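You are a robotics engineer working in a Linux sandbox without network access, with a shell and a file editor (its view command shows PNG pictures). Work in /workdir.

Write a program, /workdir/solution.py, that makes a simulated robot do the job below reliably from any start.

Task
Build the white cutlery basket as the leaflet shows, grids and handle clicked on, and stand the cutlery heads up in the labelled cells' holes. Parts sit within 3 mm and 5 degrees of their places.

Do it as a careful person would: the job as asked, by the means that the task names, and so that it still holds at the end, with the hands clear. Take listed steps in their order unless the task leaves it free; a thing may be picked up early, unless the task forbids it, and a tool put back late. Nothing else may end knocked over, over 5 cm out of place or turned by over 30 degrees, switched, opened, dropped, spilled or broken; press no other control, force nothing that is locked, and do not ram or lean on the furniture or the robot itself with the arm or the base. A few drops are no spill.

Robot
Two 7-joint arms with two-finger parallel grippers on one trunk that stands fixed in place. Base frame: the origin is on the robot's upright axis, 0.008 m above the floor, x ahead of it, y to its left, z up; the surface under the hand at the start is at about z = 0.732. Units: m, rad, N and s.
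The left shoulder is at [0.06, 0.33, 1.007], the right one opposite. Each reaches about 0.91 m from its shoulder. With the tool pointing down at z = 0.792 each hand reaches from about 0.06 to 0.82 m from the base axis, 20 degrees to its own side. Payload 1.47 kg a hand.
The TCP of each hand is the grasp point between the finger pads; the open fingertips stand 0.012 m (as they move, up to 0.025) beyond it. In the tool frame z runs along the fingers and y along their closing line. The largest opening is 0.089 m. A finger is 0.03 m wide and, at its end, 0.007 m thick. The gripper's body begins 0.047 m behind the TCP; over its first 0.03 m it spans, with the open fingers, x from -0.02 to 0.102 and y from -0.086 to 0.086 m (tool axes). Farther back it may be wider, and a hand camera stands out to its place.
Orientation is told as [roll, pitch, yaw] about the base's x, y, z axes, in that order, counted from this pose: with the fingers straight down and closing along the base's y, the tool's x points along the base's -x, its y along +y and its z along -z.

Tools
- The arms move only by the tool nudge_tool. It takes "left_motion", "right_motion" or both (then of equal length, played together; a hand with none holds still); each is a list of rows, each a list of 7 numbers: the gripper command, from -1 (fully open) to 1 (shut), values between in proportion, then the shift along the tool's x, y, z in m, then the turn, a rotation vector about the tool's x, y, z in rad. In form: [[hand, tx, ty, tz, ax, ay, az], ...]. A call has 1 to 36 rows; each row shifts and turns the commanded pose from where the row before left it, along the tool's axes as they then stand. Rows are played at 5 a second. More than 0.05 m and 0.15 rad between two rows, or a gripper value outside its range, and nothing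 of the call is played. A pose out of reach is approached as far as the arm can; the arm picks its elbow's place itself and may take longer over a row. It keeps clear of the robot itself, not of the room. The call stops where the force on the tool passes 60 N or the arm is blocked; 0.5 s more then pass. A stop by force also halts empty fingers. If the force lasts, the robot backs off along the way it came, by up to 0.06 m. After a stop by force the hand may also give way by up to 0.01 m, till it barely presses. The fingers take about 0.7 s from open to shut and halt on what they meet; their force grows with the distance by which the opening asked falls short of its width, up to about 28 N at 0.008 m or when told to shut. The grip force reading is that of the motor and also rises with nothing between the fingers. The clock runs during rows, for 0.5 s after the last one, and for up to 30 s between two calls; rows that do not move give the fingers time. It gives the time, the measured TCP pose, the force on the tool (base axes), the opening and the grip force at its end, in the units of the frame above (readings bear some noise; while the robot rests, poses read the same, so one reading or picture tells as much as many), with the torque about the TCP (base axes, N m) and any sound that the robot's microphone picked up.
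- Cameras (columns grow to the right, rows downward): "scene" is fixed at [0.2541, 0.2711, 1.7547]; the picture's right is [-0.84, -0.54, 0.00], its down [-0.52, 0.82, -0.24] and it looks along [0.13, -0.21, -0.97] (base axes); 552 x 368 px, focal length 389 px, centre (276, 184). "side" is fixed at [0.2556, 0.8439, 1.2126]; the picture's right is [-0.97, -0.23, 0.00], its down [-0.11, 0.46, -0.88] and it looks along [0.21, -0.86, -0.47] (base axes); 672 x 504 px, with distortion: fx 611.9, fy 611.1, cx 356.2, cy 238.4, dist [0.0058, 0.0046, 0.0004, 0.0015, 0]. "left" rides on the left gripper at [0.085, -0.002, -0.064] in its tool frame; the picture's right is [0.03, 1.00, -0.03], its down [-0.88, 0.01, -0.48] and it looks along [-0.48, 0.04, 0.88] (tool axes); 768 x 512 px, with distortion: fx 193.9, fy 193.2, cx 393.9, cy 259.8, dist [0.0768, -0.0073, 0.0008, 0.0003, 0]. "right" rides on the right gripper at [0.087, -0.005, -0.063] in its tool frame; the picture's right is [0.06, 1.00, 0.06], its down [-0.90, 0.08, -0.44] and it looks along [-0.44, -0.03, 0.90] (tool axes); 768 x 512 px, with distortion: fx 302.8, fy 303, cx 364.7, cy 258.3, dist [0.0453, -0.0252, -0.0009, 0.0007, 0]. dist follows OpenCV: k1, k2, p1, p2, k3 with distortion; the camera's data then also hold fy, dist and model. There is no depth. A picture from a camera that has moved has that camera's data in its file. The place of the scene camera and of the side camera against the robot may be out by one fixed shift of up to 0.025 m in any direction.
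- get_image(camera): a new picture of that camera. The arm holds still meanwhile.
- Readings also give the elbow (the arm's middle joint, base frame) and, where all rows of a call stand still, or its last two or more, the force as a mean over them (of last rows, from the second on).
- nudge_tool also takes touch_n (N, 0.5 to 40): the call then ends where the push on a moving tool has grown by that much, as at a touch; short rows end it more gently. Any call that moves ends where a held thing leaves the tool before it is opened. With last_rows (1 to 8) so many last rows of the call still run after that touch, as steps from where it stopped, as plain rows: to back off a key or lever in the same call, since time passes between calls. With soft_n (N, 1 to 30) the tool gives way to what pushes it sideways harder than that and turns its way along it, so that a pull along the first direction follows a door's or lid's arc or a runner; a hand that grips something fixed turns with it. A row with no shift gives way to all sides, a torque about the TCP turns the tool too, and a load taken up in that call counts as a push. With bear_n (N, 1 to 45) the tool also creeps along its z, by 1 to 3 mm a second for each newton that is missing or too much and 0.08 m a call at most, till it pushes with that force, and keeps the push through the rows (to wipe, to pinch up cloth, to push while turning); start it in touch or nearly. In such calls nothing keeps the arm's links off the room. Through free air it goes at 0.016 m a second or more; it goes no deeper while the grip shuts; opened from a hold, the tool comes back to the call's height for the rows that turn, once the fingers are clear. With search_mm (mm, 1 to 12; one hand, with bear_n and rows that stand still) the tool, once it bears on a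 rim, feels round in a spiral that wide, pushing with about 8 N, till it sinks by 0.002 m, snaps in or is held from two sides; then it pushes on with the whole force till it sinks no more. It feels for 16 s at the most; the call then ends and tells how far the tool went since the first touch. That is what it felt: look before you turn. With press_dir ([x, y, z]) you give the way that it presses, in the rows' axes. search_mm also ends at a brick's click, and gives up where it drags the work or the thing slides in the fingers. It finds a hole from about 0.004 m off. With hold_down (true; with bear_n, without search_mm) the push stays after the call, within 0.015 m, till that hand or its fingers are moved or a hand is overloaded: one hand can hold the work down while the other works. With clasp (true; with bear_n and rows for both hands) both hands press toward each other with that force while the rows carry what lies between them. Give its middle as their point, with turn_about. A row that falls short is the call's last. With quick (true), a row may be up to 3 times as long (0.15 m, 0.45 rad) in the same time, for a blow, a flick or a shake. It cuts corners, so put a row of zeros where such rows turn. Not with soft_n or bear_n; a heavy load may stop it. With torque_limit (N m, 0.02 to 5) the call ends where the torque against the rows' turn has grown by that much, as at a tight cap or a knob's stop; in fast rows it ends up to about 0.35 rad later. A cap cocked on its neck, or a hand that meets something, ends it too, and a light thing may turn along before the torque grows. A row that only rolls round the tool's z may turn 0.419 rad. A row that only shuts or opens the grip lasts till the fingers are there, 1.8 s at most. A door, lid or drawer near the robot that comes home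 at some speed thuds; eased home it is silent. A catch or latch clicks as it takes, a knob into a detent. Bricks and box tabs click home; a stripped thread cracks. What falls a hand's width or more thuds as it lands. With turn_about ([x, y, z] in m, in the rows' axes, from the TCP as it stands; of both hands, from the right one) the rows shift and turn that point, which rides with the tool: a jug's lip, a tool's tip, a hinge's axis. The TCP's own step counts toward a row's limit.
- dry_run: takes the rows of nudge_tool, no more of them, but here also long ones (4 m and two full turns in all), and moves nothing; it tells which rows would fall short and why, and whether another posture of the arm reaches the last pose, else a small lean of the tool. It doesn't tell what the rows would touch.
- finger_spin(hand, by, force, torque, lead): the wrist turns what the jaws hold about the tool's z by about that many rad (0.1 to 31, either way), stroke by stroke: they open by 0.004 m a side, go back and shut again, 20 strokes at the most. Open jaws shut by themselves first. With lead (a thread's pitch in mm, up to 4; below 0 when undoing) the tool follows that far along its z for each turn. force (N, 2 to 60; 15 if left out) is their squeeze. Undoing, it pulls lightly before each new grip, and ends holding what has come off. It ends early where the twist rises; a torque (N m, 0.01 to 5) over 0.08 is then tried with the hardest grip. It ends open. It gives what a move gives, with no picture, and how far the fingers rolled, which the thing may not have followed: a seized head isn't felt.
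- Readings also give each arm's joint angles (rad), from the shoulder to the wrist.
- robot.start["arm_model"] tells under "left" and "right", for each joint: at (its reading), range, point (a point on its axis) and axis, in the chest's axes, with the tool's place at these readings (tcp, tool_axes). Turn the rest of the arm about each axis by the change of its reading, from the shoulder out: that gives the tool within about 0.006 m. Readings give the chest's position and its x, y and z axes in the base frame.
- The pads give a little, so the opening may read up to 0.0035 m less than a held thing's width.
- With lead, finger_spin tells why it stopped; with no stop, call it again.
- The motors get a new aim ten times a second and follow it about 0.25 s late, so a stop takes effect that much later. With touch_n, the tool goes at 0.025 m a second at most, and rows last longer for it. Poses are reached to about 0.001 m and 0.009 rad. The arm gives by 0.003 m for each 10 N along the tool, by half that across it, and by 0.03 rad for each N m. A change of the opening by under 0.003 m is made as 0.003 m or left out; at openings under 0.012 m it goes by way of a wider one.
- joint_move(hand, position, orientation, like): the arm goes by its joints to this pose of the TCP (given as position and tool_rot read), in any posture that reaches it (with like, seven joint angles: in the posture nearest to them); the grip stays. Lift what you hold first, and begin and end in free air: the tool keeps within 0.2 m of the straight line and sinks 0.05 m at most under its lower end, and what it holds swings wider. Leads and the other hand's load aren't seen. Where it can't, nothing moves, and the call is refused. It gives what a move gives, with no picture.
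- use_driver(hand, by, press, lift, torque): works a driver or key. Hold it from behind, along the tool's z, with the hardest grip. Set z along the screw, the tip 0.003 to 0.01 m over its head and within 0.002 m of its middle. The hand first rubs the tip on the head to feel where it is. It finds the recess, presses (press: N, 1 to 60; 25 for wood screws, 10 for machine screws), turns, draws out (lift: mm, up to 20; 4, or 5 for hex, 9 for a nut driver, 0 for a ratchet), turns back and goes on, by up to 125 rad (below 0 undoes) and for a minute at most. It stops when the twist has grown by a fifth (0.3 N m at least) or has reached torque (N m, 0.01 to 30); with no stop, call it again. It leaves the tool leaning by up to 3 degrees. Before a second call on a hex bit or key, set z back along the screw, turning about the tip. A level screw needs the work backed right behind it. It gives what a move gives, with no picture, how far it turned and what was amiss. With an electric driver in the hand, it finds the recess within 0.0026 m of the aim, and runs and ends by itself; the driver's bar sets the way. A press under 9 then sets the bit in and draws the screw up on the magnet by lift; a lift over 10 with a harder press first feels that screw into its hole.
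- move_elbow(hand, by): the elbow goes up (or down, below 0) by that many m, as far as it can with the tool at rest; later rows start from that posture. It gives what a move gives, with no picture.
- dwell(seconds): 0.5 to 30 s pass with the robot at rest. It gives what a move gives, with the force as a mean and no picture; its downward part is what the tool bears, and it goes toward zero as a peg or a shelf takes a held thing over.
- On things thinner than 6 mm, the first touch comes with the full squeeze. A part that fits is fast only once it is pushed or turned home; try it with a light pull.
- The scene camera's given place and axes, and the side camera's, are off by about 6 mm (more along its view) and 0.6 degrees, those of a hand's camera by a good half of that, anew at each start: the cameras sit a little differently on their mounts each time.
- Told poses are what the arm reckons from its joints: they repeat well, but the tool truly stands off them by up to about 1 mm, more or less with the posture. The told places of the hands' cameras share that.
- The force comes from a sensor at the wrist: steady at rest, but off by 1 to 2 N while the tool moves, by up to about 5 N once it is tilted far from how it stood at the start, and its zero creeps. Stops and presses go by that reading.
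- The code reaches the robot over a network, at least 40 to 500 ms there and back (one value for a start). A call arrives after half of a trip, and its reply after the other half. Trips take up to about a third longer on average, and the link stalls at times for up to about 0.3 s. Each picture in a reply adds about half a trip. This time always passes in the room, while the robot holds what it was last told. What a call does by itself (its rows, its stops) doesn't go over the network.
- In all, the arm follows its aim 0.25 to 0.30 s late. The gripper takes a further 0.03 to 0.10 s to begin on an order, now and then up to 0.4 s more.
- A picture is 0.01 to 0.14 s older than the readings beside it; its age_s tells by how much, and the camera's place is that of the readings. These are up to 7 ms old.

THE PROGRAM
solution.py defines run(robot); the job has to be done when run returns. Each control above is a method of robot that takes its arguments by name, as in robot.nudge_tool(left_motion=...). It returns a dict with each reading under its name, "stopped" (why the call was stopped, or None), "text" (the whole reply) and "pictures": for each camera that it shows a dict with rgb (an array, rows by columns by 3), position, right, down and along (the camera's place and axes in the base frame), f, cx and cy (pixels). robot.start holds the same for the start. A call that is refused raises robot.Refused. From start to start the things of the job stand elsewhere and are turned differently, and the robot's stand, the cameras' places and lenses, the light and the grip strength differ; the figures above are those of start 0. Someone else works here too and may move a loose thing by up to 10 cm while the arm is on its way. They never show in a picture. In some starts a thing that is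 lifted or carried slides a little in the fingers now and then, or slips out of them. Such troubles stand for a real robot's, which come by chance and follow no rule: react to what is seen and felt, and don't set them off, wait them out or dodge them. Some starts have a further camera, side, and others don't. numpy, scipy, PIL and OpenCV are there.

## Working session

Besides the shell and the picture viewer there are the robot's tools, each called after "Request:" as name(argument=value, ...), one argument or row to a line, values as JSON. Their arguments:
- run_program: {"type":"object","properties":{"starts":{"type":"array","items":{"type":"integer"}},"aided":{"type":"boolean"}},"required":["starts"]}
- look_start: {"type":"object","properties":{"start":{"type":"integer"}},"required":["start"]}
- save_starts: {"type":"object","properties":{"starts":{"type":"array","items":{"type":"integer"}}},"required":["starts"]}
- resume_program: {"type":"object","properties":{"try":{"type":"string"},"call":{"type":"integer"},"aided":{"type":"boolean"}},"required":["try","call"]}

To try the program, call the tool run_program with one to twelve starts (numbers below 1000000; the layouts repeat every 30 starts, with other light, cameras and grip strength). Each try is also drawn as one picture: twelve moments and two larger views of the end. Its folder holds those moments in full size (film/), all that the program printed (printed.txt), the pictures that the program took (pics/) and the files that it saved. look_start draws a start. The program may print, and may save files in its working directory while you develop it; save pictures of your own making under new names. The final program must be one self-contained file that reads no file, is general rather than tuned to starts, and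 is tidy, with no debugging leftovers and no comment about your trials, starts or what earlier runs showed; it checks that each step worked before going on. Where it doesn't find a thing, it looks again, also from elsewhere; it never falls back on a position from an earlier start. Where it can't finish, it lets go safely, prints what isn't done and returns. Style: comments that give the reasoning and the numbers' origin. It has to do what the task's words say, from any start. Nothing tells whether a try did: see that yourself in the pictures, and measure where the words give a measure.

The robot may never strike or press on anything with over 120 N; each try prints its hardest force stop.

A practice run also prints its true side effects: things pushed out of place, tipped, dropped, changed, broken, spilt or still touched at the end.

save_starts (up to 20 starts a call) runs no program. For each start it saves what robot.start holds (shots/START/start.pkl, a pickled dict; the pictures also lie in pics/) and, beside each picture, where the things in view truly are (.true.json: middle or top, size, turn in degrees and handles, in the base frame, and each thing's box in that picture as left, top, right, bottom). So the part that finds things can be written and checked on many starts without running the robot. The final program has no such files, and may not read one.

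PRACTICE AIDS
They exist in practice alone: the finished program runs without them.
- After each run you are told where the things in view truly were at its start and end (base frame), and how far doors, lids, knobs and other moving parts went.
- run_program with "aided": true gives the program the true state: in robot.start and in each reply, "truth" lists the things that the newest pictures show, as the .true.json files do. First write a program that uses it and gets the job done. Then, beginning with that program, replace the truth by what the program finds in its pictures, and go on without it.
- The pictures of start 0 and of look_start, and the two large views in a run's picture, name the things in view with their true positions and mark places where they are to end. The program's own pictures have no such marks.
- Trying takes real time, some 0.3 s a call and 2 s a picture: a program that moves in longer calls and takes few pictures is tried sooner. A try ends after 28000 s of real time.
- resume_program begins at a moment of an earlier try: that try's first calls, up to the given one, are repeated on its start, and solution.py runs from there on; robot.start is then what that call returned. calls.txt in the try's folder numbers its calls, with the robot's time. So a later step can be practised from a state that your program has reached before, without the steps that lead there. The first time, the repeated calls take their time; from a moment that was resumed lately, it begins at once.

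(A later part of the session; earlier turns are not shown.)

```bash
cd /workdir; awk '$1>=259 && $1<=404' runs/042_start305/trace.txt | cut -c1-260 | head -220
```

```text
259 493s  reg 91:106/85:201 [-0.05 -0.15  0.05] [0.1 0.2 0. ] [-0.1 -0.2 -0.1]
259 493s locate grid [ 0.  -0.2 -0.5] [-0.6 -0.1 -0.2] 90:152/95:157 ('true', 0, 0) cpu 0.31
259 493s PLAN handle left cost 1.01 at [ 44.4 284.    0.1] tilt0 yaw70 open 39.69 to [33.6  0.  47. ] tilt0 yaw-7 h 0.0 cpu 0.61
263 503s  post True [ -66. -105.  226.] cpu 0.32
271 515s fetched gap 11.7/11.7 t 93:81 [-0.2 -0.1 -0. ]; t 92:82 [-0.1 -0.1 -0. ]; t 92:66 [-0.2 -0.  -0. ];
277 524s  reg 86:156/91:391 [0.57 0.24 0.01] [ 0.1  0.2 -0. ] [-0.1 -0.2  0. ]
277 524s gauge [-0.42 -0.13 62.32] r[-0.3  0.1 -0.3] F[ 1.7  0.9 -0.4] gap11.7 slid [ 0.4 -0.3 -0.9] [-0.5  0.2  0. ] 80:25/94:131 1 cpu 0.37
278 526s  steer [-0.04 -0.8  52.1 ] r[-0.2  0.1  0.1] F[ 1.5  0.9 -0.5] gap11.7 
279 530s  lower [-0.47 -0.74 16.12] r[-0.3  0.1  0.1] F[ 1.4  0.9 -0.1] gap11.7 True
280 532s  lower [-0.66 -0.67  3.2 ] r[-0.2  0.1  0.1] F[1.6 0.8 0.6] gap11.7 False
287 543s !! nudge_tool {'heard': 'snap'}
288 545s  press 6.1[-0.  0.  5.] 6.0[-1.  1.  9.] 6.0[-0.  0. 11.] 5.8[-1.  1. 14.] 5.6[-1.  1. 16.] 5.3[-0.  1. 19.] 4.8[ 2. -1. 22.]* 5.0[ 0. -0.  2.]*
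291 551s  let_go [ 0.39 -1.52  2.02] r[-0.7 -0.8  0.2] F[ 1.6  0.8 -0.2] gap21.8 
291 551s  insert [ 0.39 -1.52  2.02] r[-0.7 -0.8  0.2] F[ 1.6  0.8 -0.2] gap21.8 False
293 551s  reg 90:258/86:411 [-0.04 -0.05 -0.07] [0.2 0.2 0. ] [-0.2 -0.2  0.1]
293 551s locate handle [0.  0.2 1.4] [ 0.3 -0.3  0.5] 85:82/91:114 ('true', 0, 1) cpu 0.52
293 551s  finish left 0.21 0 cpu 0.06
313 599s  press 6.4[-0.  0.  3.] 6.4[-0.  0.  6.] 6.4[-0.  0.  9.] 6.3[-0.  1. 12.] 6.4[-0.  1. 15.] 6.4[ 0.  1. 18.] 6.3[-0.  1. 20.] 6.3[-0.  1. 23.] 6.3[-0.  1. 26.] 6.3[-0.  1. 26.] 6.3[ 0.  1. 26.] 6.3[-0.  0. 26.] 6.3[ 0.  1. 26.] 6.6[-0.  0.  1.]
314 600s push_home handle False
316 600s  reg 92:352/88:417 [-0.38 -0.38 -0.37] [0.3 0.3 0.6] [-0.3 -0.3 -0.2]
316 600s locate handle [-0.7 -0.3  0.9] [-0.1  0.4  0.5] 68:118/89:83 ('true', 0, 1) cpu 0.58
316 600s  finish left 0.42 0 cpu 0.05
316 600s  park right
340 648s  press 8.2[-0.  0.  4.] 8.1[-0.  0.  6.] 8.0[-0.  0.  9.] 8.0[ 0.  0. 12.] 8.0[ 0.  0. 14.] 8.3[ 0.  0. 17.] 8.1[-0. -0. 20.] 8.1[ 0. -0. 22.] 7.9[ 0.  0. 25.] 8.1[ 1.  0. 28.] 8.1[ 0. -0. 28.] 8.1[ 0. -0. 28.] 8.1[-0. -0. 28.] 8.1[ 0. -0. 28.] 8.4[-0
341 650s push_home handle False
343 650s  reg 89:296 [-0.29 -0.33 -0.32] [ 0.  -0.   0.3] [0. 0. 0.]
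346 655s  reg 90:378/94:338 [ 0.23  0.13 -0.11] [ 0.3  0.  -0. ] [0. 0. 0.]
346 655s locate handle [-0.5 -0.2  0.2] [-0.4  0.7  0.1] 58:93/92:117 ('true', 0, 1) cpu 1.45
346 655s  finish left 0.63 0 cpu 0.05
369 703s  press 10.5[-0.  0.  3.] 10.1[0. 0. 6.] 10.1[-0.  1.  8.] 8.0[-0.  1.  9.] 6.5[-0.  1. 11.] 6.1[-0.  1. 13.] 3.8[-0.  1. 13.] 3.7[-2.  2. 17.] 3.8[-2.  1. 19.] 3.6[-1.  1. 22.] 3.5[-1.  0. 23.] 3.4[-2.  1. 26.] 3.4[-3.  1. 26.] 3.1[-3.  2. 26.] 2.9[-4
370 704s push_home handle False
372 704s  reg 49:338 [0. 0. 0.] [0. 0. 0.] [0. 0. 0.]
376 710s  reg 48:338/47:401 [0. 0. 0.] [0. 0. 0.] [0. 0. 0.]
376 710s locate handle [-0.1 -1.3 11.2] [ 0.4 -0.7  0.6] 46:72/72:129 ('true', 3, 1) cpu 1.26
376 710s TROUBLE the handle is not in its place teal 44:78/46:148; teal 46:81/41:148;
378 710s  reg 47:401 [0. 0. 0.] [0. 0. 0.] [0. 0. 0.]
378 710s locate handle [ 0.9 -1.8  3. ] [-1.6  3.8 -1.1] 87:125 ('true', 3, 1) cpu 0.48
378 710s TROUBLE the handle is not in its place teal 53:146; teal 49:148;
380 710s  reg 47:399 [0. 0. 0.] [0. 0. 0.] [0. 0. 0.]
380 710s locate handle [ 0.8 -1.9  2.4] [-1.6  4.3 -1.2] 88:125 ('true', 3, 1) cpu 0.45
380 710s TROUBLE the handle is not in its place teal 54:146; teal 48:147;
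380 710s PLAN handle right cost 0.84 at [32.8 -2.5 49.5] tilt5 yaw-8 open 39.69 to [33.6  0.  47. ] tilt0 yaw-7 h 0.0 cpu 0.21
388 730s  post True [-80. 124. 199.] cpu 0.67
396 746s fetched gap 12.1/11.7 t 80:76 [ 1.6 -1.1 -0. ]; t 93:78 [ 0.   0.6 -0. ]; t 90:60 [-0.   0.1 -0. ];
402 752s  reg 33:474/22:137 [0. 0. 0.] [0. 0. 0.] [0. 0. 0.]
402 752s  reg 35:474/25:126 [0. 0. 0.] [0. 0. 0.] [0. 0. 0.]
402 752s TROUBLE the basket is no longer where it was
402 752s TROUBLE the handle has slid too far in the fingers
402 752s TROUBLE the handle has slid too far in the fingers
403 755s REFUSED joint_move right  [ 1.48 -0.03 -0.64  2.28 -1.2   0.72  1.84] [ 0.48 -0.01  0.96]
```

```bash
cd /workdir; cat src/j_fit.py src/g_arm.py
```

```text
# ----------------------------------------------------------------------------------------------
# Taking one part to its place
# ----------------------------------------------------------------------------------------------

SEATED = 0.002  # a part counts as home within this height of its seat; the task allows 3 mm
WIDE_SEARCH = (20, 10, 5, 2.5, 1.5), 0.02  # reaches and expected slide for a basket that has been moved
# After a miss, a part is tried this many times its play to the side.
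DITHERS = [(0, 0), (0, 0), (0, 1), (0, -1), (1, 0), (-1, 0), (1, 1), (-1, -1), (1, -1), (-1, 1)]


class Transfer:
    """Carries out a plan. One hand works, and the other one's camera watches from the side."""

    def __init__(self, rig, plan):
        self.rig, self.scene, (self.arm, self.grip, self.pick, self.put) = rig, rig.scene, plan
        self.part, self.kind = self.pick.part, self.pick.part.kind
        self.watcher, self.post = rig.other(self.arm), None

    @property
    def goal(self):
        return self.scene.basket @ self.put.goal.place

    @property
    def height(self):
        return self.part.T[2, 3] - self.goal[2, 3]

    def post_watcher(self):
        """Have the other camera look at the goal, out of the working arm's way."""
        if self.post and apart(self.watcher.tool, self.post.T)[0] < 0.005:
            return
        stances = [Stance(self.arm.tool, self.arm.joints, 0), self.pick.stance, self.put.stance]
        hand, hover = hand_shape(self.grip.width), raised(self.goal, self.put.goal.mouth + HOVER)
        bodies = [(hand, raised(stance.T, up)) for stance in stances for up in (-0.03, 0.03)]
        bodies.append((hand, raised(self.goal @ self.grip.T, self.put.height)))
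        space = Space(self.scene, self.scene.bodies() + bodies + self.part.bodies(hover),
                      [(self.arm, stance.joints) for stance in stances])
        points = apply(hover, self.kind.shape.skin)
        points = points[points[:, 2] < points[:, 2].min() + 0.02][::3]
        self.post = self.rig.vantage(self.watcher, points, 1.0 if self.watcher is self.rig.right else -1.0, 0.85, 0.2,
                                     space, self.scene.bodies(self.part) + [(hand, self.put.stance.T)])
        try:
            if not self.post:
                raise Trouble("no place to watch from")
            self.rig.travel(self.watcher, self.post, has_right_of_way=False)
        except Trouble:
            self.rig.park(self.watcher)

    def check_neighbours(self, view):
        """Someone may have put another part where the hand is about to go."""
        for part in self.scene.parts:
            if part is not self.part and not part.seated and norm(part.middle - self.part.middle) < 0.22:
                _, counts = fit_pose(part.kind.shape, part.T, [view], self.scene.bodies(part), (4, 2.5),
                                     [0.002] * 3 + [0.03] * 3, pose(part.kind.middle))
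                if counts[0, 1] > 30 and share(counts) < 0.35:
                    self.scene.lose(part)
                    raise Trouble(f"a {part.kind.name} is no longer where it was")

    def check_part(self, views):
        """Refine the part's pose by the pictures so far; if it has stirred, by the last one alone.

        Pictures from along the hand's way tell little about height and tilt, so those are kept.
        """
        level = inv(self.part.T) @ pose(self.part.middle)
        for own, reaches, slide, enough in ((views, (4, 2, 1.5), MM, 0.4), (views[-1:], (8, 4, 2, 1.5), 0.003, FOUND)):
            T, counts = fit_pose(self.kind.shape, self.part.T, own, self.scene.bodies(self.part), reaches,
                                 (slide, slide, 0.0001, 0.001, 0.001, 20 * slide), level)
            if counts[-1, 1] < 15 or share(counts[-1]) > enough:
                self.part.T, views[:] = self.scene.settled(self.kind, T), own
                return
        raise Trouble(f"the {self.kind.name} is no longer where it was")

    def fetch(self):
        """Come down to the part in stages, looking again at each, then grip it and lift it clear."""
        arm, part, pick, views = self.arm, self.part, self.pick, []
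        self.rig.make_room(arm, pick.stance, part.T @ pick.twin @ self.grip.T, pick.opening)
        self.rig.travel_over(arm, pick.stance)
        self.post_watcher()
        arm.set_gap(pick.opening)
        for standoff in (STANDOFF, 0, 0):
            views.append(self.rig.picture(arm))
            self.check_part(views)
            T = pose(standoff * pick.way) @ part.T @ pick.twin @ self.grip.T
            if apart(T, arm.aim)[0] > 0.01:
                self.check_neighbours(views[-1])
            if apart(T, arm.aim)[0] > 0.6 * MM and not arm.feel(T) and apart(T, arm.tool)[0] > 2 * MM:
                raise Trouble(f"the hand met something on its way to the {self.kind.name}")
        arm.set_gap(0)
        if abs(arm.gap - self.grip.width) > 0.0025:
            raise Trouble(f"the fingers shut to {arm.gap / MM:.1f} mm, which is not the {self.kind.name}")
        arm.part, arm.held, arm.width = part, inv(self.grip.T), self.grip.width
        if not arm.feel(raised(arm.aim, 0.025), force=15):
            raise Trouble(f"the {self.kind.name} did not come free")

    def gauge(self):
        """Measure the part against the basket in both cameras, so that their own errors cancel."""
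        def fit(start):
            T, counts = fit_pose(self.kind.shape, self.part.T @ pads @ start @ inv(pads), views, others, (5, 2.5, 1.5, 1),
                                 (0.003, 0.001, 0.003, 0.01, 0.1, 0.01), pads)
            return T, share(counts)

        views, others = [self.rig.picture(arm) for arm in self.rig.arms], self.scene.bodies(self.part)
        counts = self.scene.register(views)
        if counts[:, 1].sum() > 50 and share(counts) < FOUND and share(self.scene.register(views, *WIDE_SEARCH)) < 0.45:
            self.scene.sure = False
            raise Trouble("the basket is no longer where it was")
        # Between flat pads a part can only slide along them and turn about the closing line.
        pads = inv(self.arm.held) @ shift(z=fingertip(self.grip.width) - 0.007)
        T, quality = fit(np.eye(4))
        if quality < 0.75:
            slides = itertools.product((0, 0.008, -0.008), (0, 0.008), (0, 0.15, -0.15, 0.35, -0.35, 0.6, -0.6))
            T, quality = max((fit(shift(x, 0, z) @ turn(EY, angle)) for x, z, angle in slides), key=lambda fit: fit[1])
        if quality < 0.5:
            raise Trouble(f"the {self.kind.name} is not to be seen in the fingers")
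        self.part.T, self.arm.held = T, inv(self.arm.tool) @ T

    def steer(self, T):
        """Bring the part to T. If the arm ends farther from its aim than it should, the rest is added on."""
        arm = self.arm
        for _ in range(2):
            if not arm.feel(T @ inv(arm.held)):
                raise Trouble(f"the {self.kind.name} met something over its place")
            if apart(arm.aim, arm.tool)[0] < 1.3 * MM:
                return
            arm.aim = arm.tool

    def align(self, aside):
        """Hold the part just over the mouth of its place, measuring till little is left to correct."""
        for _ in range(4):
            self.gauge()
            T = raised(self.goal, self.put.goal.mouth + 0.004)
            miss = self.kind.offset(self.part.T, raised(T, self.part.T[2, 3] - T[2, 3]))
            if self.kind.offset(self.arm.held, inv(self.grip.T)) > 0.006:
                self.replan([self.put.goal])
            self.steer(aside @ T)
            if miss < 1.5 * self.kind.play:
                return

    def replan(self, goals):
        """Plan the rest of the way for the part as it sits in the fingers now."""
        self.grip = self.grip._replace(T=inv(self.arm.held))
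        space = Space(self.scene, self.scene.bodies(self.part))
        put = next(filter(None, (plan_put(space, self.arm, goal, self.grip) for goal in goals)), None)
        if not put:
            raise Trouble(f"the {self.kind.name} has slid too far in the fingers")
        self.put = put[1]

    def bring(self):
        self.rig.travel_over(self.arm, self.put.stance)
        self.post_watcher()
        if not self.arm.feel(self.put.stance.T):
            self.arm.move(raised(self.arm.aim, 0.015), speed=0.03)

    def lower(self, height, force, speed):
        return self.arm.feel(raised(self.arm.aim, height - self.height), force=force, speed=speed)

    def insert(self):
        """Feel the part into its place and let go. True if it was felt or heard to go home."""
        arm, goal = self.arm, self.put.goal
        self.bring()
        for dither in DITHERS:
            aside = shift(*np.array(dither) * self.kind.play)
            self.align(aside)
            free, arm.heard_snap = arm.force, False
            if goal.entry:
                arm.feel(*(aside @ self.scene.basket @ T @ inv(arm.held) for T in goal.entry), force=7, speed=0.02)
            self.lower(max(goal.fall - 0.004, self.put.height), 3, 0.012)
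            if self.height < goal.fall + MM:
                break
            arm.move(raised(arm.tool, goal.mouth + 0.005 - self.height), speed=0.03)
        else:
            raise Trouble(f"the {self.kind.name} did not go in")
        home = False
        if self.put.height > 0:
            self.lower(self.put.height, 4, 0.025)
        elif self.kind.snaps:
            self.lower(0, 3, 0.02)
            depth = arm.press(arm.held[:3, 3], self.goal[2, 3] - 0.003, free)
            home = arm.heard_snap and depth < self.goal[2, 3] + SEATED
        else:
            home = not self.lower(-0.003, 4, 0.02) and abs(self.height) < SEATED
        self.let_go()
        return home

    def deliver(self):
        """Insert the part, starting afresh after a mishap as long as it is still in the hand."""
        for _ in range(2):
            try:
                return self.insert()
            except Trouble:
                if not self.arm.part or not self.scene.sure:
                    raise
                self.arm.feel(raised(self.arm.tool, 0.02), force=10)
        return self.insert()

    def set_down(self):
        self.bring()
        self.lower(-0.02, 2.5, 0.008)
        self.let_go()

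    def give_back(self):
        """Free the hand after a mishap: a part that it still holds is laid on the board."""
        arm = self.arm
        for rest in self.kind.rests:
            with contextlib.suppress(Trouble):
                if arm.part:
                    self.replan(lay_bys(self.scene, self.part, rest))
                    self.set_down()
        with contextlib.suppress(Trouble):
            if arm.part:
                arm.feel(raised(arm.aim, -0.015 - self.rig.height(arm, arm.aim)), force=3, speed=0.012)
                self.let_go()
        arm.set_gap(arm.asked_gap or max(arm.gap + 0.006, self.put.opening))
        if self.rig.height(arm, arm.tool) < TRAVEL_HEIGHT:
            arm.feel(arm.tool @ shift(z=-STANDOFF), force=10)

    def let_go(self):
        arm = self.arm
        arm.part = None
        arm.move(arm.tool)  # takes any push off the part first
        arm.set_gap(self.put.opening)
        if not arm.feel(pose(STANDOFF * self.put.way) @ arm.aim, force=6):
            raise Trouble(f"the hand caught on the {self.kind.name}")


# ----------------------------------------------------------------------------------------------
# Driving one arm
# ----------------------------------------------------------------------------------------------

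ZERO_AXES = np.diag([-1.0, 1.0, -1.0])  # the tool's axes at roll = pitch = yaw = 0


class Arm:
    """One arm with its hand camera and the part that it holds (`held` is its pose in tool axes).

    Rows count from the commanded pose, not from the measured one, so that is kept in `aim`.
    """

    def __init__(self, robot, name):
        self.robot, self.name = robot, name
        self.linkage = Linkage(robot.start["arm_model"][name], np.array(robot.start["chest position"]))
        self.camera = Camera()
        self.part = self.held = self.width = None
        self.heard_snap = self.parking = False
        self._note(robot.start)
        self.aim, self.asked_gap = self.tool, self.gap
        self.mount = inv(self.tool) @ told_place(robot.start["pictures"][name])

    def _note(self, reply):
        def reading(key):
            return np.array(reply[f"{self.name}_{key}"], float)

        axes = Rotation.from_euler("xyz", reading("tool_rot")).as_matrix() @ ZERO_AXES
        self.tool, self.joints = pose(reading("position"), axes), reading("joint angles")
        self.force, self.gap = reading("ft_force"), float(reading("finger_gap"))
        self.heard_snap |= any(sound in str(reply.get("heard")) for sound in ("snap", "click"))
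        if self.part:
            self.part.T = self.tool @ self.held

    def _check_load(self):
        # The pads give by under 1 mm on these parts; on nothing, they go on shutting.
        if self.part and self.gap < self.width - 0.0025:
            name, self.part = self.part.kind.name, None
            raise Trouble(f"the {name} left the {self.name} hand")

    def bodies(self, T=None):
        """The hand and its load as (shape, pose) pairs, with the tool at T or where it is."""
        T = self.tool if T is None else T
        return [(hand_shape(self.gap), T), *(self.part.bodies(T @ self.held) if self.part else ())]

    def move(self, *path, speed=0.2, **options):
        """Go along straight lines through the poses; False if the call was stopped.

        Rows are played at 5 a second; the speed also holds for the wrist, 0.3 m behind the TCP.
        Two still rows at the end give a mean force.
        """
        poses = []
        for A, B in zip([self.aim, *path], path):
            distance, angle = apart(A, B)
            count = max(1, int(np.ceil(max(distance, 0.3 * angle) * 5 / speed)))
            poses += [between(A, B, (i + 1) / count) for i in range(count)]
        poses += 2 * poses[-1:]
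        return all(self._play(poses[first:first + 36], options) for first in range(0, len(poses), 36))

    def _play(self, poses, options):
        """One call. The robot takes rows to four decimals, so each row makes up for the rounding so far."""
        command, rows, aims = float(np.clip(1 - 2 * self.asked_gap / WIDEST, -1, 1)), [], [self.aim]
        for T in poses:
            step = inv(aims[-1]) @ T
            rows.append(np.round([*step[:3, 3], *rotvec(step)], 4).tolist())
            aims.append(aims[-1] @ nudged(rows[-1]))
        reply = self.robot.nudge_tool(**{f"{self.name}_motion": [[command, *row] for row in rows]}, **options)
        self._note(reply)
        self.aim = self.tool if reply["stopped"] else aims[-1]
        if "on the row's line" in (reply["stopped"] or ""):
            self.aim = min((between(A, B, s) for A, B in itertools.pairwise(aims) for s in np.linspace(0, 1, 21)),
                           key=lambda T: apart(T, self.tool) @ np.array([1, 0.1]))
        self._check_load()
        return not reply["stopped"]

    def feel(self, *path, force=4.0, speed=0.025):
        """Move until a touch; the force reading is off by up to 2 N on the way."""
        return self.move(*path, speed=speed, touch_n=force)

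    def press(self, point, lowest, free):
        """Push down till a snap is heard, and return how low the point (in tool axes) got.

        `free` is the force reading before the touch. At long reach the arm gives by up to 1 mm a
        newton, partly sideways, which would tip the basket. So each step steers the point back over
        its place and yields to the side force.
        """
        start = apply(self.tool, point)
        for _ in range(20):
            here, push = apply(self.tool, point), self.force - free
            if self.heard_snap or here[2] < lowest or push[2] > 25:
                break
            aside = (start - here + 0.15 * MM * push) * [1, 1, 0]
            self.move(pose(aside - 3 * MM * EZ) @ self.aim, speed=0.015)
        # Push fits take up to 42 N. An arm left pushing that hard counts as blocked, so the rest is
        # done in strokes that come back within the call.
        give = (self.aim - self.tool)[:3, 3] / max(push[2], 25)
        for force in (35, 42, 50, 56):
            if not self.heard_snap and apply(self.tool, point)[2] > lowest and (self.force - free)[2] > 15:
                self.move(*3 * [pose(give * (force - push[2])) @ self.aim], self.aim, speed=0.02)
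        self.move(self.tool, speed=0.03)
        return apply(self.tool, point)[2]

    def set_gap(self, gap):
        if gap != self.asked_gap:
            self.asked_gap = gap
            self.move(self.aim, self.aim)

    def swing(self, T, joints, splits=3):
        """Go to T by the joints, ending in this posture; False if the robot finds no way.

        The robot leaves a way that bows out by 0.2 m or sags by 0.05 m for one of its own, and with
        a load it refuses long ones. Such ways are taken in halves.
        """
        halfway = (self.joints + joints) / 2
        middle = self.linkage.forward(halfway)[0][0]
        bow, sag = apart(middle, between(self.tool, T, 0.5))[0], min(self.tool[2, 3], T[2, 3]) - middle[2, 3]
        if not splits or bow < 0.13 and sag < 0.03:
            with contextlib.suppress(self.robot.Refused):
                return self._joint_move(T, joints)
        return splits > 0 and self.swing(middle, halfway, splits - 1) and self.swing(T, joints, splits - 1)

    def _joint_move(self, T, joints):
        with warnings.catch_warnings(action="ignore"):  # a level tool has no unique angles; any will do
            angles = Rotation.from_matrix(T[:3, :3] @ ZERO_AXES).as_euler("xyz")
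        reply = self.robot.joint_move(hand=self.name, position=T[:3, 3].tolist(),
                                      orientation=angles.tolist(), like=joints.tolist())
        self._note(self.robot.dwell(seconds=0.5))
        self.aim = self.tool if reply["stopped"] else T
        self._check_load()
        return not reply["stopped"]
```

```bash
cd /workdir; cat dev/th.py; python3 dev/th.py 042_start305 'handle' 276 380 | awk 'NR%1==0' | cut -c1-160 | uniq -f1 | head -70; grep -h "press\|  insert" runs/042_start3*/trace.txt | cut -c1-250 | head -60
```

```text
# th.py run name from to : truth history
exec(open('dev/c2.py').read())
T=undump(glob.glob(f'runs/{sys.argv[1]}*/st/*truth.pkl')[0]); seen={}
for n,ts in T:
    for t in ts:
        k=(t['name'],tuple(np.round(np.array(t['centre'])/0.03))); v=(t['centre'],t.get('tilt'),t.get('yaw'))
        if sys.argv[2] in t['name'] and seen.get(k)!=v:
            seen[k]=v
            if int(sys.argv[3])<=n<=int(sys.argv[4]): print(n,t['name'].split()[-1],*v)
277 handle [0.721, 0.029, 0.908] 0 83.0
278 handle [0.721, 0.028, 0.897] 0 84.0
279 handle [0.721, 0.029, 0.861] 0 84.0
280 handle [0.721, 0.029, 0.848] 0 84.0
285 handle [0.721, 0.029, 0.848] 1 84.0
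286 handle [0.721, 0.029, 0.847] 1 84.0
287 handle [0.721, 0.029, 0.847] 0 84.0
288 handle [0.72, 0.029, 0.847] 0 84.0
290 handle [0.721, 0.029, 0.847] 0 84.0
300 handle [0.721, 0.028, 0.847] 0 84.0
304 handle [0.722, 0.028, 0.847] 1 84.0
305 handle [0.721, 0.028, 0.847] 0 84.0
312 handle [0.721, 0.028, 0.847] 1 84.0
313 handle [0.721, 0.028, 0.847] 0 84.0
314 handle [0.72, 0.028, 0.847] 0 84.0
325 handle [0.721, 0.028, 0.847] 0 84.0
334 handle [0.722, 0.028, 0.847] 1 84.0
335 handle [0.721, 0.028, 0.847] 0 84.0
340 handle [0.72, 0.028, 0.847] 0 84.0
353 handle [0.721, 0.028, 0.847] 0 84.0
356 handle [0.723, 0.028, 0.847] 1 84.0
357 handle [0.723, 0.028, 0.847] 2 84.0
358 handle [0.724, 0.028, 0.846] 2 84.0
359 handle [0.725, 0.028, 0.846] 3 84.0
361 handle [0.726, 0.028, 0.846] 3 84.0
364 handle [0.726, 0.028, 0.846] 4 84.0
367 handle [0.726, 0.027, 0.846] 4 84.0
369 handle [0.726, 0.028, 0.846] 4 84.0
370 handle [0.726, 0.028, 0.846] 3 84.0
87 158s  insert [ 0.29 -0.16  0.24] r[0.1 0.1 0.1] F[-0.2 -0.1  0. ] gap14.0 True
112 201s  insert [-0.04  0.56  1.11] r[ 0.  -0.  -0.2] F[ 0.4 -0.2  0. ] gap14.0 True
141 253s  press 3.4[-2.  1.  7.] 3.3[-4.  1. 12.] 3.2[-4.  1. 18.] 2.9[-4.  1. 22.] 2.4[-2.  1. 25.]* 2.5[ 0. -0.  0.]*
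144 259s  insert [ 0.65  0.1  -0.47] r[-0.2 -0.2  0.1] F[0.3 0.  0.3] gap61.6 True
176 310s  press 4.0[-3.  2.  9.] 3.9[-2.  2. 14.] 3.9[-4.  3. 20.] 3.8[-3.  4. 25.] 3.8[-5.  4. 29.] 3.7[-3.  4. 30.] 2.6[-5.  5. 29.]* 2.8[-0. -0.  1.]*
179 316s  insert [-0.2   0.18 -0.21] r[0.  0.4 0.1] F[0.2 0.1 0. ] gap61.6 True
292 504s  press 4.1[-2.  2.  8.] 4.0[-3.  2. 13.] 4.1[-3.  2. 17.] 3.8[-4.  3. 21.] 3.6[-2.  2. 25.] 2.6[-4.  3. 25.]* 2.7[-0.  0.  1.]*
295 510s  insert [ 0.23  0.03 -0.26] r[ 0.5  0.7 -0.1] F[-0.1 -0.1  0.2] gap61.6 True
346 584s  press 4.8[-0.  0.  5.] 4.6[-1.  1. 10.] 3.8[-1.  1. 12.]* 3.9[0. 0. 0.]*
349 589s  insert [0.02 0.15 0.9 ] r[ 0.2 -0.  -0.2] F[ 0.5 -0.2 -0.1] gap21.2 True
375 644s  insert [ 0.18  0.37 38.98] r[0.  0.  0.2] F[-0.7  0.6  0.1] gap29.6 False
422 742s  insert [-0.33  0.17 39.34] r[ 0.2  0.1 -0. ] F[-0.6  0.5  0.5] gap29.6 False
476 842s  insert [ 0.32 -0.44 44.74] r[-0.2 -0.1 -0.1] F[-0.7  0.5  0.5] gap29.6 False
528 948s  insert [ 0.35  0.78 43.08] r[ 0.2 -0.1 -0.1] F[-0.9  0.5  0.5] gap29.3 False
575 1036s  insert [ 0.25  0.27 42.4 ] r[ 0.  -0.3 -0.2] F[-1.  -0.1  0.7] gap29.6 False
632 1132s  insert [ 0.19 -0.02 39.  ] r[-0.  -0.2  0. ] F[-0.9  0.1  0.6] gap29.6 False
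88 173s  insert [-0.43 -0.22  0.4 ] r[-0.1 -0.1  0.1] F[0.1 0.2 0.5] gap14.0 True
116 226s  insert [-0.35  0.61  0.03] r[ 0.3  0.2 -0. ] F[0.  0.2 0.6] gap14.0 True
164 324s  press 3.1[-1.  0.  5.] 2.4[-2.  1.  8.]* 2.5[ 0. -0.  1.]*
167 330s  insert [ 0.9  -0.31 -0.49] r[ 0.1 -0.1 -0. ] F[ 0.2  0.3 -0.2] gap63.2 True
193 383s  press 3.2[-0.  0.  6.]* 3.2[ 0. -0.  1.]*
196 389s  insert [0.41 0.15 0.22] r[-0.3  0.1  0. ] F[ 0.9  0.5 -0.2] gap63.2 True
254 488s  press 4.0[-2.  1.  5.] 2.8[-1.  1.  7.]* 2.8[-0.  0.  0.]*
257 493s  insert [ 0.09 -0.16 -0.23] r[-0.4 -0.   0. ] F[ 1.1  0.4 -0.2] gap62.8 True
288 545s  press 6.1[-0.  0.  5.] 6.0[-1.  1.  9.] 6.0[-0.  0. 11.] 5.8[-1.  1. 14.] 5.6[-1.  1. 16.] 5.3[-0.  1. 19.] 4.8[ 2. -1. 22.]* 5.0[ 0. -0.  2.]*
291 551s  insert [ 0.39 -1.52  2.02] r[-0.7 -0.8  0.2] F[ 1.6  0.8 -0.2] gap21.8 False
313 599s  press 6.4[-0.  0.  3.] 6.4[-0.  0.  6.] 6.4[-0.  0.  9.] 6.3[-0.  1. 12.] 6.4[-0.  1. 15.] 6.4[ 0.  1. 18.] 6.3[-0.  1. 20.] 6.3[-0.  1. 23.] 6.3[-0.  1. 26.] 6.3[-0.  1. 26.] 6.3[ 0.  1. 26.] 6.3[-0.  0. 26.] 6.3[ 0.  1. 26.] 6.6[-0.  0.  
340 648s  press 8.2[-0.  0.  4.] 8.1[-0.  0.  6.] 8.0[-0.  0.  9.] 8.0[ 0.  0. 12.] 8.0[ 0.  0. 14.] 8.3[ 0.  0. 17.] 8.1[-0. -0. 20.] 8.1[ 0. -0. 22.] 7.9[ 0.  0. 25.] 8.1[ 1.  0. 28.] 8.1[ 0. -0. 28.] 8.1[ 0. -0. 28.] 8.1[-0. -0. 28.] 8.1[ 0. -0. 2
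369 703s  press 10.5[-0.  0.  3.] 10.1[0. 0. 6.] 10.1[-0.  1.  8.] 8.0[-0.  1.  9.] 6.5[-0.  1. 11.] 6.1[-0.  1. 13.] 3.8[-0.  1. 13.] 3.7[-2.  2. 17.] 3.8[-2.  1. 19.] 3.6[-1.  1. 22.] 3.5[-1.  0. 23.] 3.4[-2.  1. 26.] 3.4[-3.  1. 26.] 3.1[-3.  2. 2
88 163s  insert [-0.82  0.35  0.14] r[0.2 0.  0. ] F[-0.2  0.  -0.4] gap14.0 True
117 215s  insert [ 0.39 -0.03  0.56] r[ 0.  -0.1  0.1] F[-0.1  0.  -0.3] gap14.0 True
147 265s  press 3.5[-2.  1.  9.] 3.5[-2.  1. 14.] 3.3[-4.  2. 19.] 3.1[-4.  2. 23.] 3.1[-4.  2. 25.] -0.1[-1.  1. 20.]* 0.1[1. 0. 0.]*
150 270s  insert [-0.63  0.15 -2.88] r[ 0.3  1.1 -0.2] F[-0.1  0.   0. ] gap64.0 True
179 327s  press 3.5[-2.  1.  6.] 3.2[-2.  1. 11.] 3.1[-3.  2. 16.] 2.3[-3.  2. 19.]* 2.6[-0.  2. -1.]*
182 332s  insert [ 0.36 -0.56 -0.41] r[-0.  -0.3  0. ] F[ 0.   0.  -0.3] gap64.0 True
214 390s  press 3.4[-2.  2.  8.] 3.3[-3.  2. 13.] 3.3[-3.  3. 16.] 3.2[-2.  3. 21.] 3.1[-3.  3. 26.] 0.9[-4.  4. 23.]* 1.0[-0.  0.  1.]*
217 396s  insert [ 0.03 -0.12 -2.02] r[0.3 0.7 0.2] F[ 0.   0.  -0.6] gap63.6 True
246 438s  press 5.4[-1.  0.  5.] 5.3[-1.  0. 10.] 5.2[-2.  1. 14.] 5.1[-1.  1. 16.] 4.2[-1.  2. 19.]* 4.4[-0. -0.  1.]*
249 444s  insert [-1.39  0.68  1.42] r[0.  0.3 0.2] F[-0.2 -0.4 -0.3] gap21.8 True
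280 505s  insert [-0.16  0.22 39.05] r[ 0.  -0.2  0.2] F[1.2 0.9 0. ] gap29.3 False
326 604s  insert [-0.65  0.02 38.91] r[ 0.1  0.1 -0. ] F[ 0.4  0.3 -0.6] gap30.0 False
366 690s  insert [ 0.22  0.03 38.88] r[-0.1 -0.2 -0. ] F[ 1.   0.5 -0.4] gap30.0 False
409 785s  insert [ 0.35  0.02 38.82] r[0. 0. 0.] F[ 0.7  0.6 -0.3] gap29.6 False
450 877s  insert [ 0.14  0.66 42.83] r[ 0.1 -0.1  0.1] F[ 1.3  1.  -0.3] gap24.2 False
495 964s  insert [-0.08 -0.32 39.14] r[-0.1 -0.  -0.2] F[ 0.9  0.6 -0.2] gap30.0 False
84 169s  insert [-0.07  0.74  0.84] r[ 0.3 -0.1  0. ] F[-0.6  0.3  0. ] gap14.1 True
112 221s  insert [-0.06 -0.02  0.16] r[ 0.1 -0.1 -0.1] F[-1.   0.3 -0.1] gap14.1 True
176 336s  press 3.5[0. 0. 5.] 3.6[-2.  1.  9.] 3.5[-0.  1. 12.] 3.4[-2.  2. 15.] 3.3[-1.  2. 17.] 2.8[-0.  2. 21.] 2.7[-0.  1. 24.] 1.6[-0.  2. 27.]* 1.8[ 0. -0.  1.]*
179 342s  insert [-0.59 -0.59 -1.22] r[0.4 1.3 0.1] F[-0.1  0.   0.1] gap61.2 True
209 397s  press 4.2[-2.  1.  8.] 4.2[-2.  1. 10.] 4.1[-2.  2. 14.] 3.8[-2.  2. 16.] 2.6[ 2. -1. 18.]* 2.7[ 0. -0.  2.]*
212 403s  insert [-0.13  0.05 -0.29] r[-0.3 -0.5  0.1] F[-0.3  0.   0.3] gap61.2 True
271 549s  press 4.4[-1. -0.  5.] 4.3[-1. -0.  9.] 4.4[-3. -1. 13.] 4.4[-3. -1. 16.] 4.2[-0.  0. 18.] 4.0[-1. -1. 21.] 3.9[-0. -0. 24.] 2.6[-1. -1. 27.]* 2.8[ 1. -0.  1.]*
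274 555s  insert [ 0.25  0.66 -0.19] r[ 0.3 -1.  -0.1] F[-0.3  0.2 -0.2] gap61.2 True
305 619s  press 5.0[-1.  1.  6.] 4.8[-1.  0.  9.] 3.8[-1.  1. 12.]* 3.9[ 0. -0.  1.]*
308 625s  insert [-0.27  0.68  0.95] r[ 0.3  0.  -0.2] F[-1.4 -0.9  0.3] gap21.3 True
336 688s  insert [ 0.49 -0.96 36.8 ] r[-0.2 -0.   0. ] F[0.3 2.8 1.8] gap29.6 False
380 786s  insert [ 0.13 -0.51 38.88] r[-0.1  0.   0.1] F[0.  2.2 1.2] gap29.6 False
421 875s  insert [ 0.02 -0.21 37.86] r[ 0.2 -0.  -0.1] F[0.1 2.6 1.5] gap29.6 False
467 978s  insert [-0.12 -0.16 33.6 ] r[ 0.  -0.2 -0.1] F[0.2 3.  0.7] gap22.4 False
513 1076s  insert [-0.41  0.22 37.09] r[ 0.  -0.2  0. ] F[-0.1  2.5  1. ] gap29.6 False
```

```bash
cd /workdir; cat dev/spy.py | head -150
```

```text
import pickle,time,os,sys,io,traceback
np.set_printoptions(suppress=True,precision=2,linewidth=200)
class Spy:
    def __init__(s,r): s.r=r; s.start=r.start; s.Refused=r.Refused; s.n=0; s.f=open('trace.txt','w'); s.clock=0; s.truth=None; s.truths=[]
    def __getattr__(s,name):
        if name.startswith('__'): raise AttributeError(name)
        def call(**k):
            s.n+=1
            try: o=getattr(s.r,name)(**k)
            except s.r.Refused as e: s.n-=1; P('REFUSED',name,k.get('hand'),str(e)[:150].replace('it found no way there; nothing moved',''),np.array(k.get('like',0)),np.array(k.get('position',0))); raise
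            s.clock=o.get('clock',s.clock); s.truth=o.get('truth') or s.truth
            if o.get('truth'): s.truths.append((s.n,o['truth']))
            ex={a:str(v)[:220] for a,v in o.items() if not a.startswith(('left','right','chest','stopped in')) and a not in('text','pictures','truth','stops so far','clock','arm_model') and v and 'as was asked' not in str(v)}
            if ex: P('!!',name,ex)
            if name=='joint_move':
                d=abs(np.array(o[k['hand']+'_joint angles'])-k['like']).max()
                if d>0.3: P('!! posture differs',np.array(k['like']),o[k['hand']+'_joint angles'])
            s.last=o
            return o
        return call
def P(*a): print(SPY.n,'%.0fs'%SPY.clock,*[round(float(v),2) if isinstance(v,(float,np.floating)) else v for v in a],file=SPY.f,flush=True)
class Pk(pickle.Pickler):
    def persistent_id(s,o):
        if isinstance(o,Spy): return 'SPY'
        if isinstance(o,type) and globals().get(o.__name__) is o and o.__name__!='Rotation': return o.__name__
        if isinstance(o,np.ndarray) and o.ndim==3 and id(o) in PICS: return PICS[id(o)][0]
class Un(pickle.Unpickler):
    def persistent_load(s,p):
        if not p.endswith('.png'): return globals().get(p)
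        a=cv2.imread(p)[...,::-1].astype(np.float32); PICS[id(a)]=(p,None); return a
PICS={}; GAPS=[]
def dump(name,o):
    os.makedirs('st',exist_ok=True); Pk(open('st/%03d_%s.pkl'%(SPY.n,name),'wb')).dump(o)
def undump(f): return Un(open(f,'rb')).load()
def wrapm(cls,name,before=None,after=None):
    f=getattr(cls,name) if cls else globals()[name]
    def g(*a,**k):
        if before: before(*a,**k)
        t=time.process_time(); r=f(*a,**k)
        if after: after(r,time.process_time()-t,*a,**k)
        return r
    setattr(cls,name,g) if cls else globals().__setitem__(name,g)
def _pic(v,t,rig,arm):
    os.makedirs('im',exist_ok=True); v.n=SPY.n; v.hand=arm.name; f=os.path.abspath('im/%03d_%s.png'%(SPY.n,arm.name)); cv2.imwrite(f,v.rgb[...,::-1].astype('u1'),[cv2.IMWRITE_PNG_COMPRESSION,1]); PICS[id(v.rgb)]=(f,None)
def where(S,T): return '%s tilt%.0f yaw%.0f'%((apply(inv(S.basket),T[:3,3])*1000).round(1),np.degrees(np.arccos(np.clip(T[2,2],-1,1))),np.degrees(np.arctan2(-T[0,1],T[1,1])))
def hooks():
    wrapm(Rig,'picture',after=_pic)
    wrapm(None,'calibrate',lambda *a:dump('calib',a),lambda r,t,c,f,g:P('calib',len(c),len(f),r[0][:3,3]*1000,'k %.4f'%r[1],r[2],'cpu',t))
def pq(cn): return '/'.join('%d:%d'%(100*share(c),c[1]) for c in np.reshape(cn,(-1,2)) if c[1])
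def hooks2():
    C=[]
    def fp(r,t,shape,T,*a): C.append((shape,T,r))
    wrapm(None,'fit_pose',after=fp)
    wrapm(None,'plan_transfer',after=lambda p,t,rig,parts,*a:P('PLAN',*((p.pick.part.kind.name,p.arm.name,'cost',p.grip.cost,'at',where(rig.scene,p.pick.part.T),'open',p.pick.opening*1000,'to',where(rig.scene,rig.scene.basket@p.put.goal.place),'h',p.put.height*1000) if p else ('none',len(parts))),'cpu',t))
    def st(s):
        a=s.arm; D=inv(s.goal)@s.part.T; return '%s r%s F%s gap%.1f'%((D[:3,3]*1000).round(2),np.degrees(rotvec(D)).round(1),a.force.round(1),a.gap*1000)
    def g1(r,t,s):
        D=s.arm.held@s.grip.T; P('gauge',st(s),'slid',(D[:3,3]*1000).round(1),np.degrees(rotvec(D)).round(1),pq(max(C,key=lambda c:share(c[2][1]))[2][1]),len(C),'cpu',t)
    wrapm(Transfer,'gauge',lambda s:(C.clear(),globals().__setitem__('TR',s)),g1)
    def r0(S,views,*a,**k): S._b=S.basket; S._t=[v.told for v in views]; dump('reg',(S,views,globals().get('TR')))
    wrapm(Scene,'register',r0,lambda r,t,S,views,*a,**k:P(' reg',pq(r.reshape(len(views),-1,2).sum(1)),((S.basket-S._b)[:3,3]*1000).round(2),*[((v.told-T)[:3,3]*1000).round(1) for v,T in zip(views[:2],S._t)]))
    for n in ('steer','lower','insert','let_go'): wrapm(Transfer,n,after=lambda r,t,s,*a,n=n:P(' '+n,st(s),'' if r is None else r))
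    def f1(r,t,s): P('fetched gap %.1f/%.1f'%(s.arm.gap*1000,s.grip.width*1000),*['%s %s %s;'%(sh.colour[0],pq(c[-1]),((B-A)[:3,3]*1000).round(1) if len(c)>1 or i==0 else '') for i,(sh,A,(B,c)) in enumerate(C)])
    wrapm(Transfer,'fetch',lambda s:C.clear(),f1)
    def pw(r,t,s):
        if t>0.01: e=apply(inv(s.goal),(s.watcher.tool@s.watcher.mount)[:3,3]); P(' post',bool(s.post),(e*1000).round(),'cpu',t)
    wrapm(Transfer,'post_watcher',after=pw)
    wrapm(Rig,'park',lambda r,a:P(' park',a.name))
    def pr(a,point,lowest,free):
        a.L=[]; m=a.move
        def mv(*p,**k): r=m(*p,**k); a.L.append('%.1f%s%s'%((apply(a.tool,point)[2]-lowest)*1000,(a.force-free).round(),'*'*a.heard_snap)); return r
        a.move=mv
    wrapm(Arm,'press',pr,lambda r,t,a,*p:(P(' press',*a.L),vars(a).pop('move')))
    wrapm(Trouble,'__init__',lambda e,m:P('TROUBLE',m,*['%s %s;'%(sh.colour,pq(c)) for sh,A,(B,c) in C[-2:]]))
    wrapm(Scene,'search',lambda S,v,w:dump('search',(S,v,w)),lambda r,t,S,v,w:P('search',len(v),{k.name:n for k,n in w.items()},'->',len(S.parts),'cpu',t))
    wrapm(Job,'fill',lambda j,*s:dump('job',j))
    wrapm(Job,'square',after=lambda r,t,j,s:P('square',r,GAPS[-1:]))
    wrapm(Arm,'set_gap',after=lambda r,t,a,g:g==0 and GAPS.append(round(a.gap*1000,1)))
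    wrapm(Job,'push_home',after=lambda r,t,j,s:P('push_home',s.kind.name,r))
    def loc(r,t,j,s,*a):
        D=inv(j.scene.basket@s.place)@s.part.T; ts=[t for n,x in SPY.truths[-2:] for t in x if t['name'].split()[-1]==s.kind.name]; q=min(ts,key=lambda t:norm(np.array(t['centre'])-s.part.middle)) if ts else None
        P('locate',s.kind.name,((apply(D,EZ*s.kind.guided)-EZ*s.kind.guided)*1000).round(1),np.degrees(rotvec(D)).round(1),pq(max(C,key=lambda c:share(c[2][1]))[2][1]),q and ('true',q.get('tilt'),round((q['yaw']+180-np.degrees(rotvec(j.scene.basket)[2]))%180-90)),'cpu',t)
    wrapm(Job,'locate',lambda j,s,*a:(C.clear(),globals().__setitem__('TR',s)),loc)
    wrapm(None,'plan_drag',after=lambda r,t,*a:P('DRAG',*((r[0].name,r[1].T[:3,2],r[2]*1000) if r else ['none']),'cpu',t))
    wrapm(None,'plan_finish',after=lambda r,t,*a:P(' finish',*((r[0].name,r[1].cost,r[1].width*1000) if r else ['none']),'cpu',t))
```

```bash
cd /workdir; python3 dev/th.py 042_start305 'basket' 276 400 | grep -v "handle\|grid\|divider" | head -30; echo; for f in runs/03[5-9]_*/trace.txt runs/04*/trace.txt; do awk '/PLAN handle/{h=1} /PLAN (fork|grid)/{h=0} h&&/  insert /{print $0}' $f | cut -c1-90; done | sed 's/.*insert//' | head -70
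```

```text
304 basket [0.695, 0.031, 0.79] 1 -97.0
305 basket [0.695, 0.031, 0.79] 0 -97.0
311 basket [0.695, 0.031, 0.79] 1 -97.0
313 basket [0.695, 0.031, 0.79] 0 -97.0
314 basket [0.694, 0.031, 0.79] 0 -97.0
325 basket [0.695, 0.031, 0.79] 0 -97.0
334 basket [0.695, 0.031, 0.79] 1 -97.0
335 basket [0.695, 0.031, 0.79] 0 -97.0
340 basket [0.694, 0.031, 0.79] 0 -97.0
353 basket [0.695, 0.031, 0.79] 0 -97.0
356 basket [0.695, 0.031, 0.79] 1 -97.0
357 basket [0.696, 0.031, 0.791] 2 -97.0
359 basket [0.696, 0.031, 0.791] 3 -97.0
365 basket [0.696, 0.031, 0.791] 4 -97.0
366 basket [0.697, 0.031, 0.791] 4 -97.0
368 board [0.649, 0.037, 0.753] 0 -97.0
369 basket [0.696, 0.031, 0.791] 3 -97.0
396 basket [0.697, 0.032, 0.816] 3 -97.0
397 basket [0.697, 0.031, 0.858] 3 -97.0
398 basket [0.696, 0.035, 0.854] 2 -97.0
399 basket [0.696, 0.035, 0.855] 2 -97.0
400 basket [0.696, 0.035, 0.849] 2 -97.0

 [ 1.09 -0.56  0.85] r[-0.4 -0.7  0.3] F[-0.6  0.1 -0.1] gap21.1 True
 [ 0.54 -0.71  1.46] r[-0.1  0.2  0.1] F[ 0.6 -0.2 -1.1] gap21.3 True
 [ 1.17 -0.1   0.66] r[ 0.  -0.3  0.1] F[-0.4  0.1  0.3] gap21.2 True
 [ 1.31 -0.24  1.19] r[-0.3  0.2  0. ] F[-0.8  0.1 -0.2] gap21.6 True
 [ 0.47 -0.06  1.16] r[-0.2 -0.4  0.3] F[-0.1 -0.6 -0.5] gap21.3 True
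 [ 0.79 -1.03  0.59] r[-0.6 -0.7  0.1] F[-0.5  0.  -0.1] gap21.6 True
 [-0.51  0.43  1.04] r[ 0.5  0.5 -0.1] F[ 0.  -0.2  0.4] gap22.0 True
 [-0.01 -0.33  0.97] r[-0.1 -0.1  0.2] F[0.3 0.  0.1] gap21.7 True
 [ 1.13 -0.82  1.31] r[-0.4 -0.7  0. ] F[-0.4  0.3 -0.6] gap22.1 True
 [ 0.38 -0.23  5.3 ] r[ 0.  -0.  -0.1] F[-0.2 -0.4  0. ] gap16.8 False
 [0.02 0.15 0.9 ] r[ 0.2 -0.  -0.2] F[ 0.5 -0.2 -0.1] gap21.2 True
 [ 0.39 -1.52  2.02] r[-0.7 -0.8  0.2] F[ 1.6  0.8 -0.2] gap21.8 False
 [-1.39  0.68  1.42] r[0.  0.3 0.2] F[-0.2 -0.4 -0.3] gap21.8 True
 [-0.27  0.68  0.95] r[ 0.3  0.  -0.2] F[-1.4 -0.9  0.3] gap21.3 True
 [ 1.   -0.09  1.2 ] r[-0.3 -0.4  0. ] F[-0.1  0.1  0. ] gap21.2 True
 [-0.71  0.7   1.63] r[ 0.1  0.3 -0.1] F[-0.4 -0.2  0.2] gap21.6 True
```

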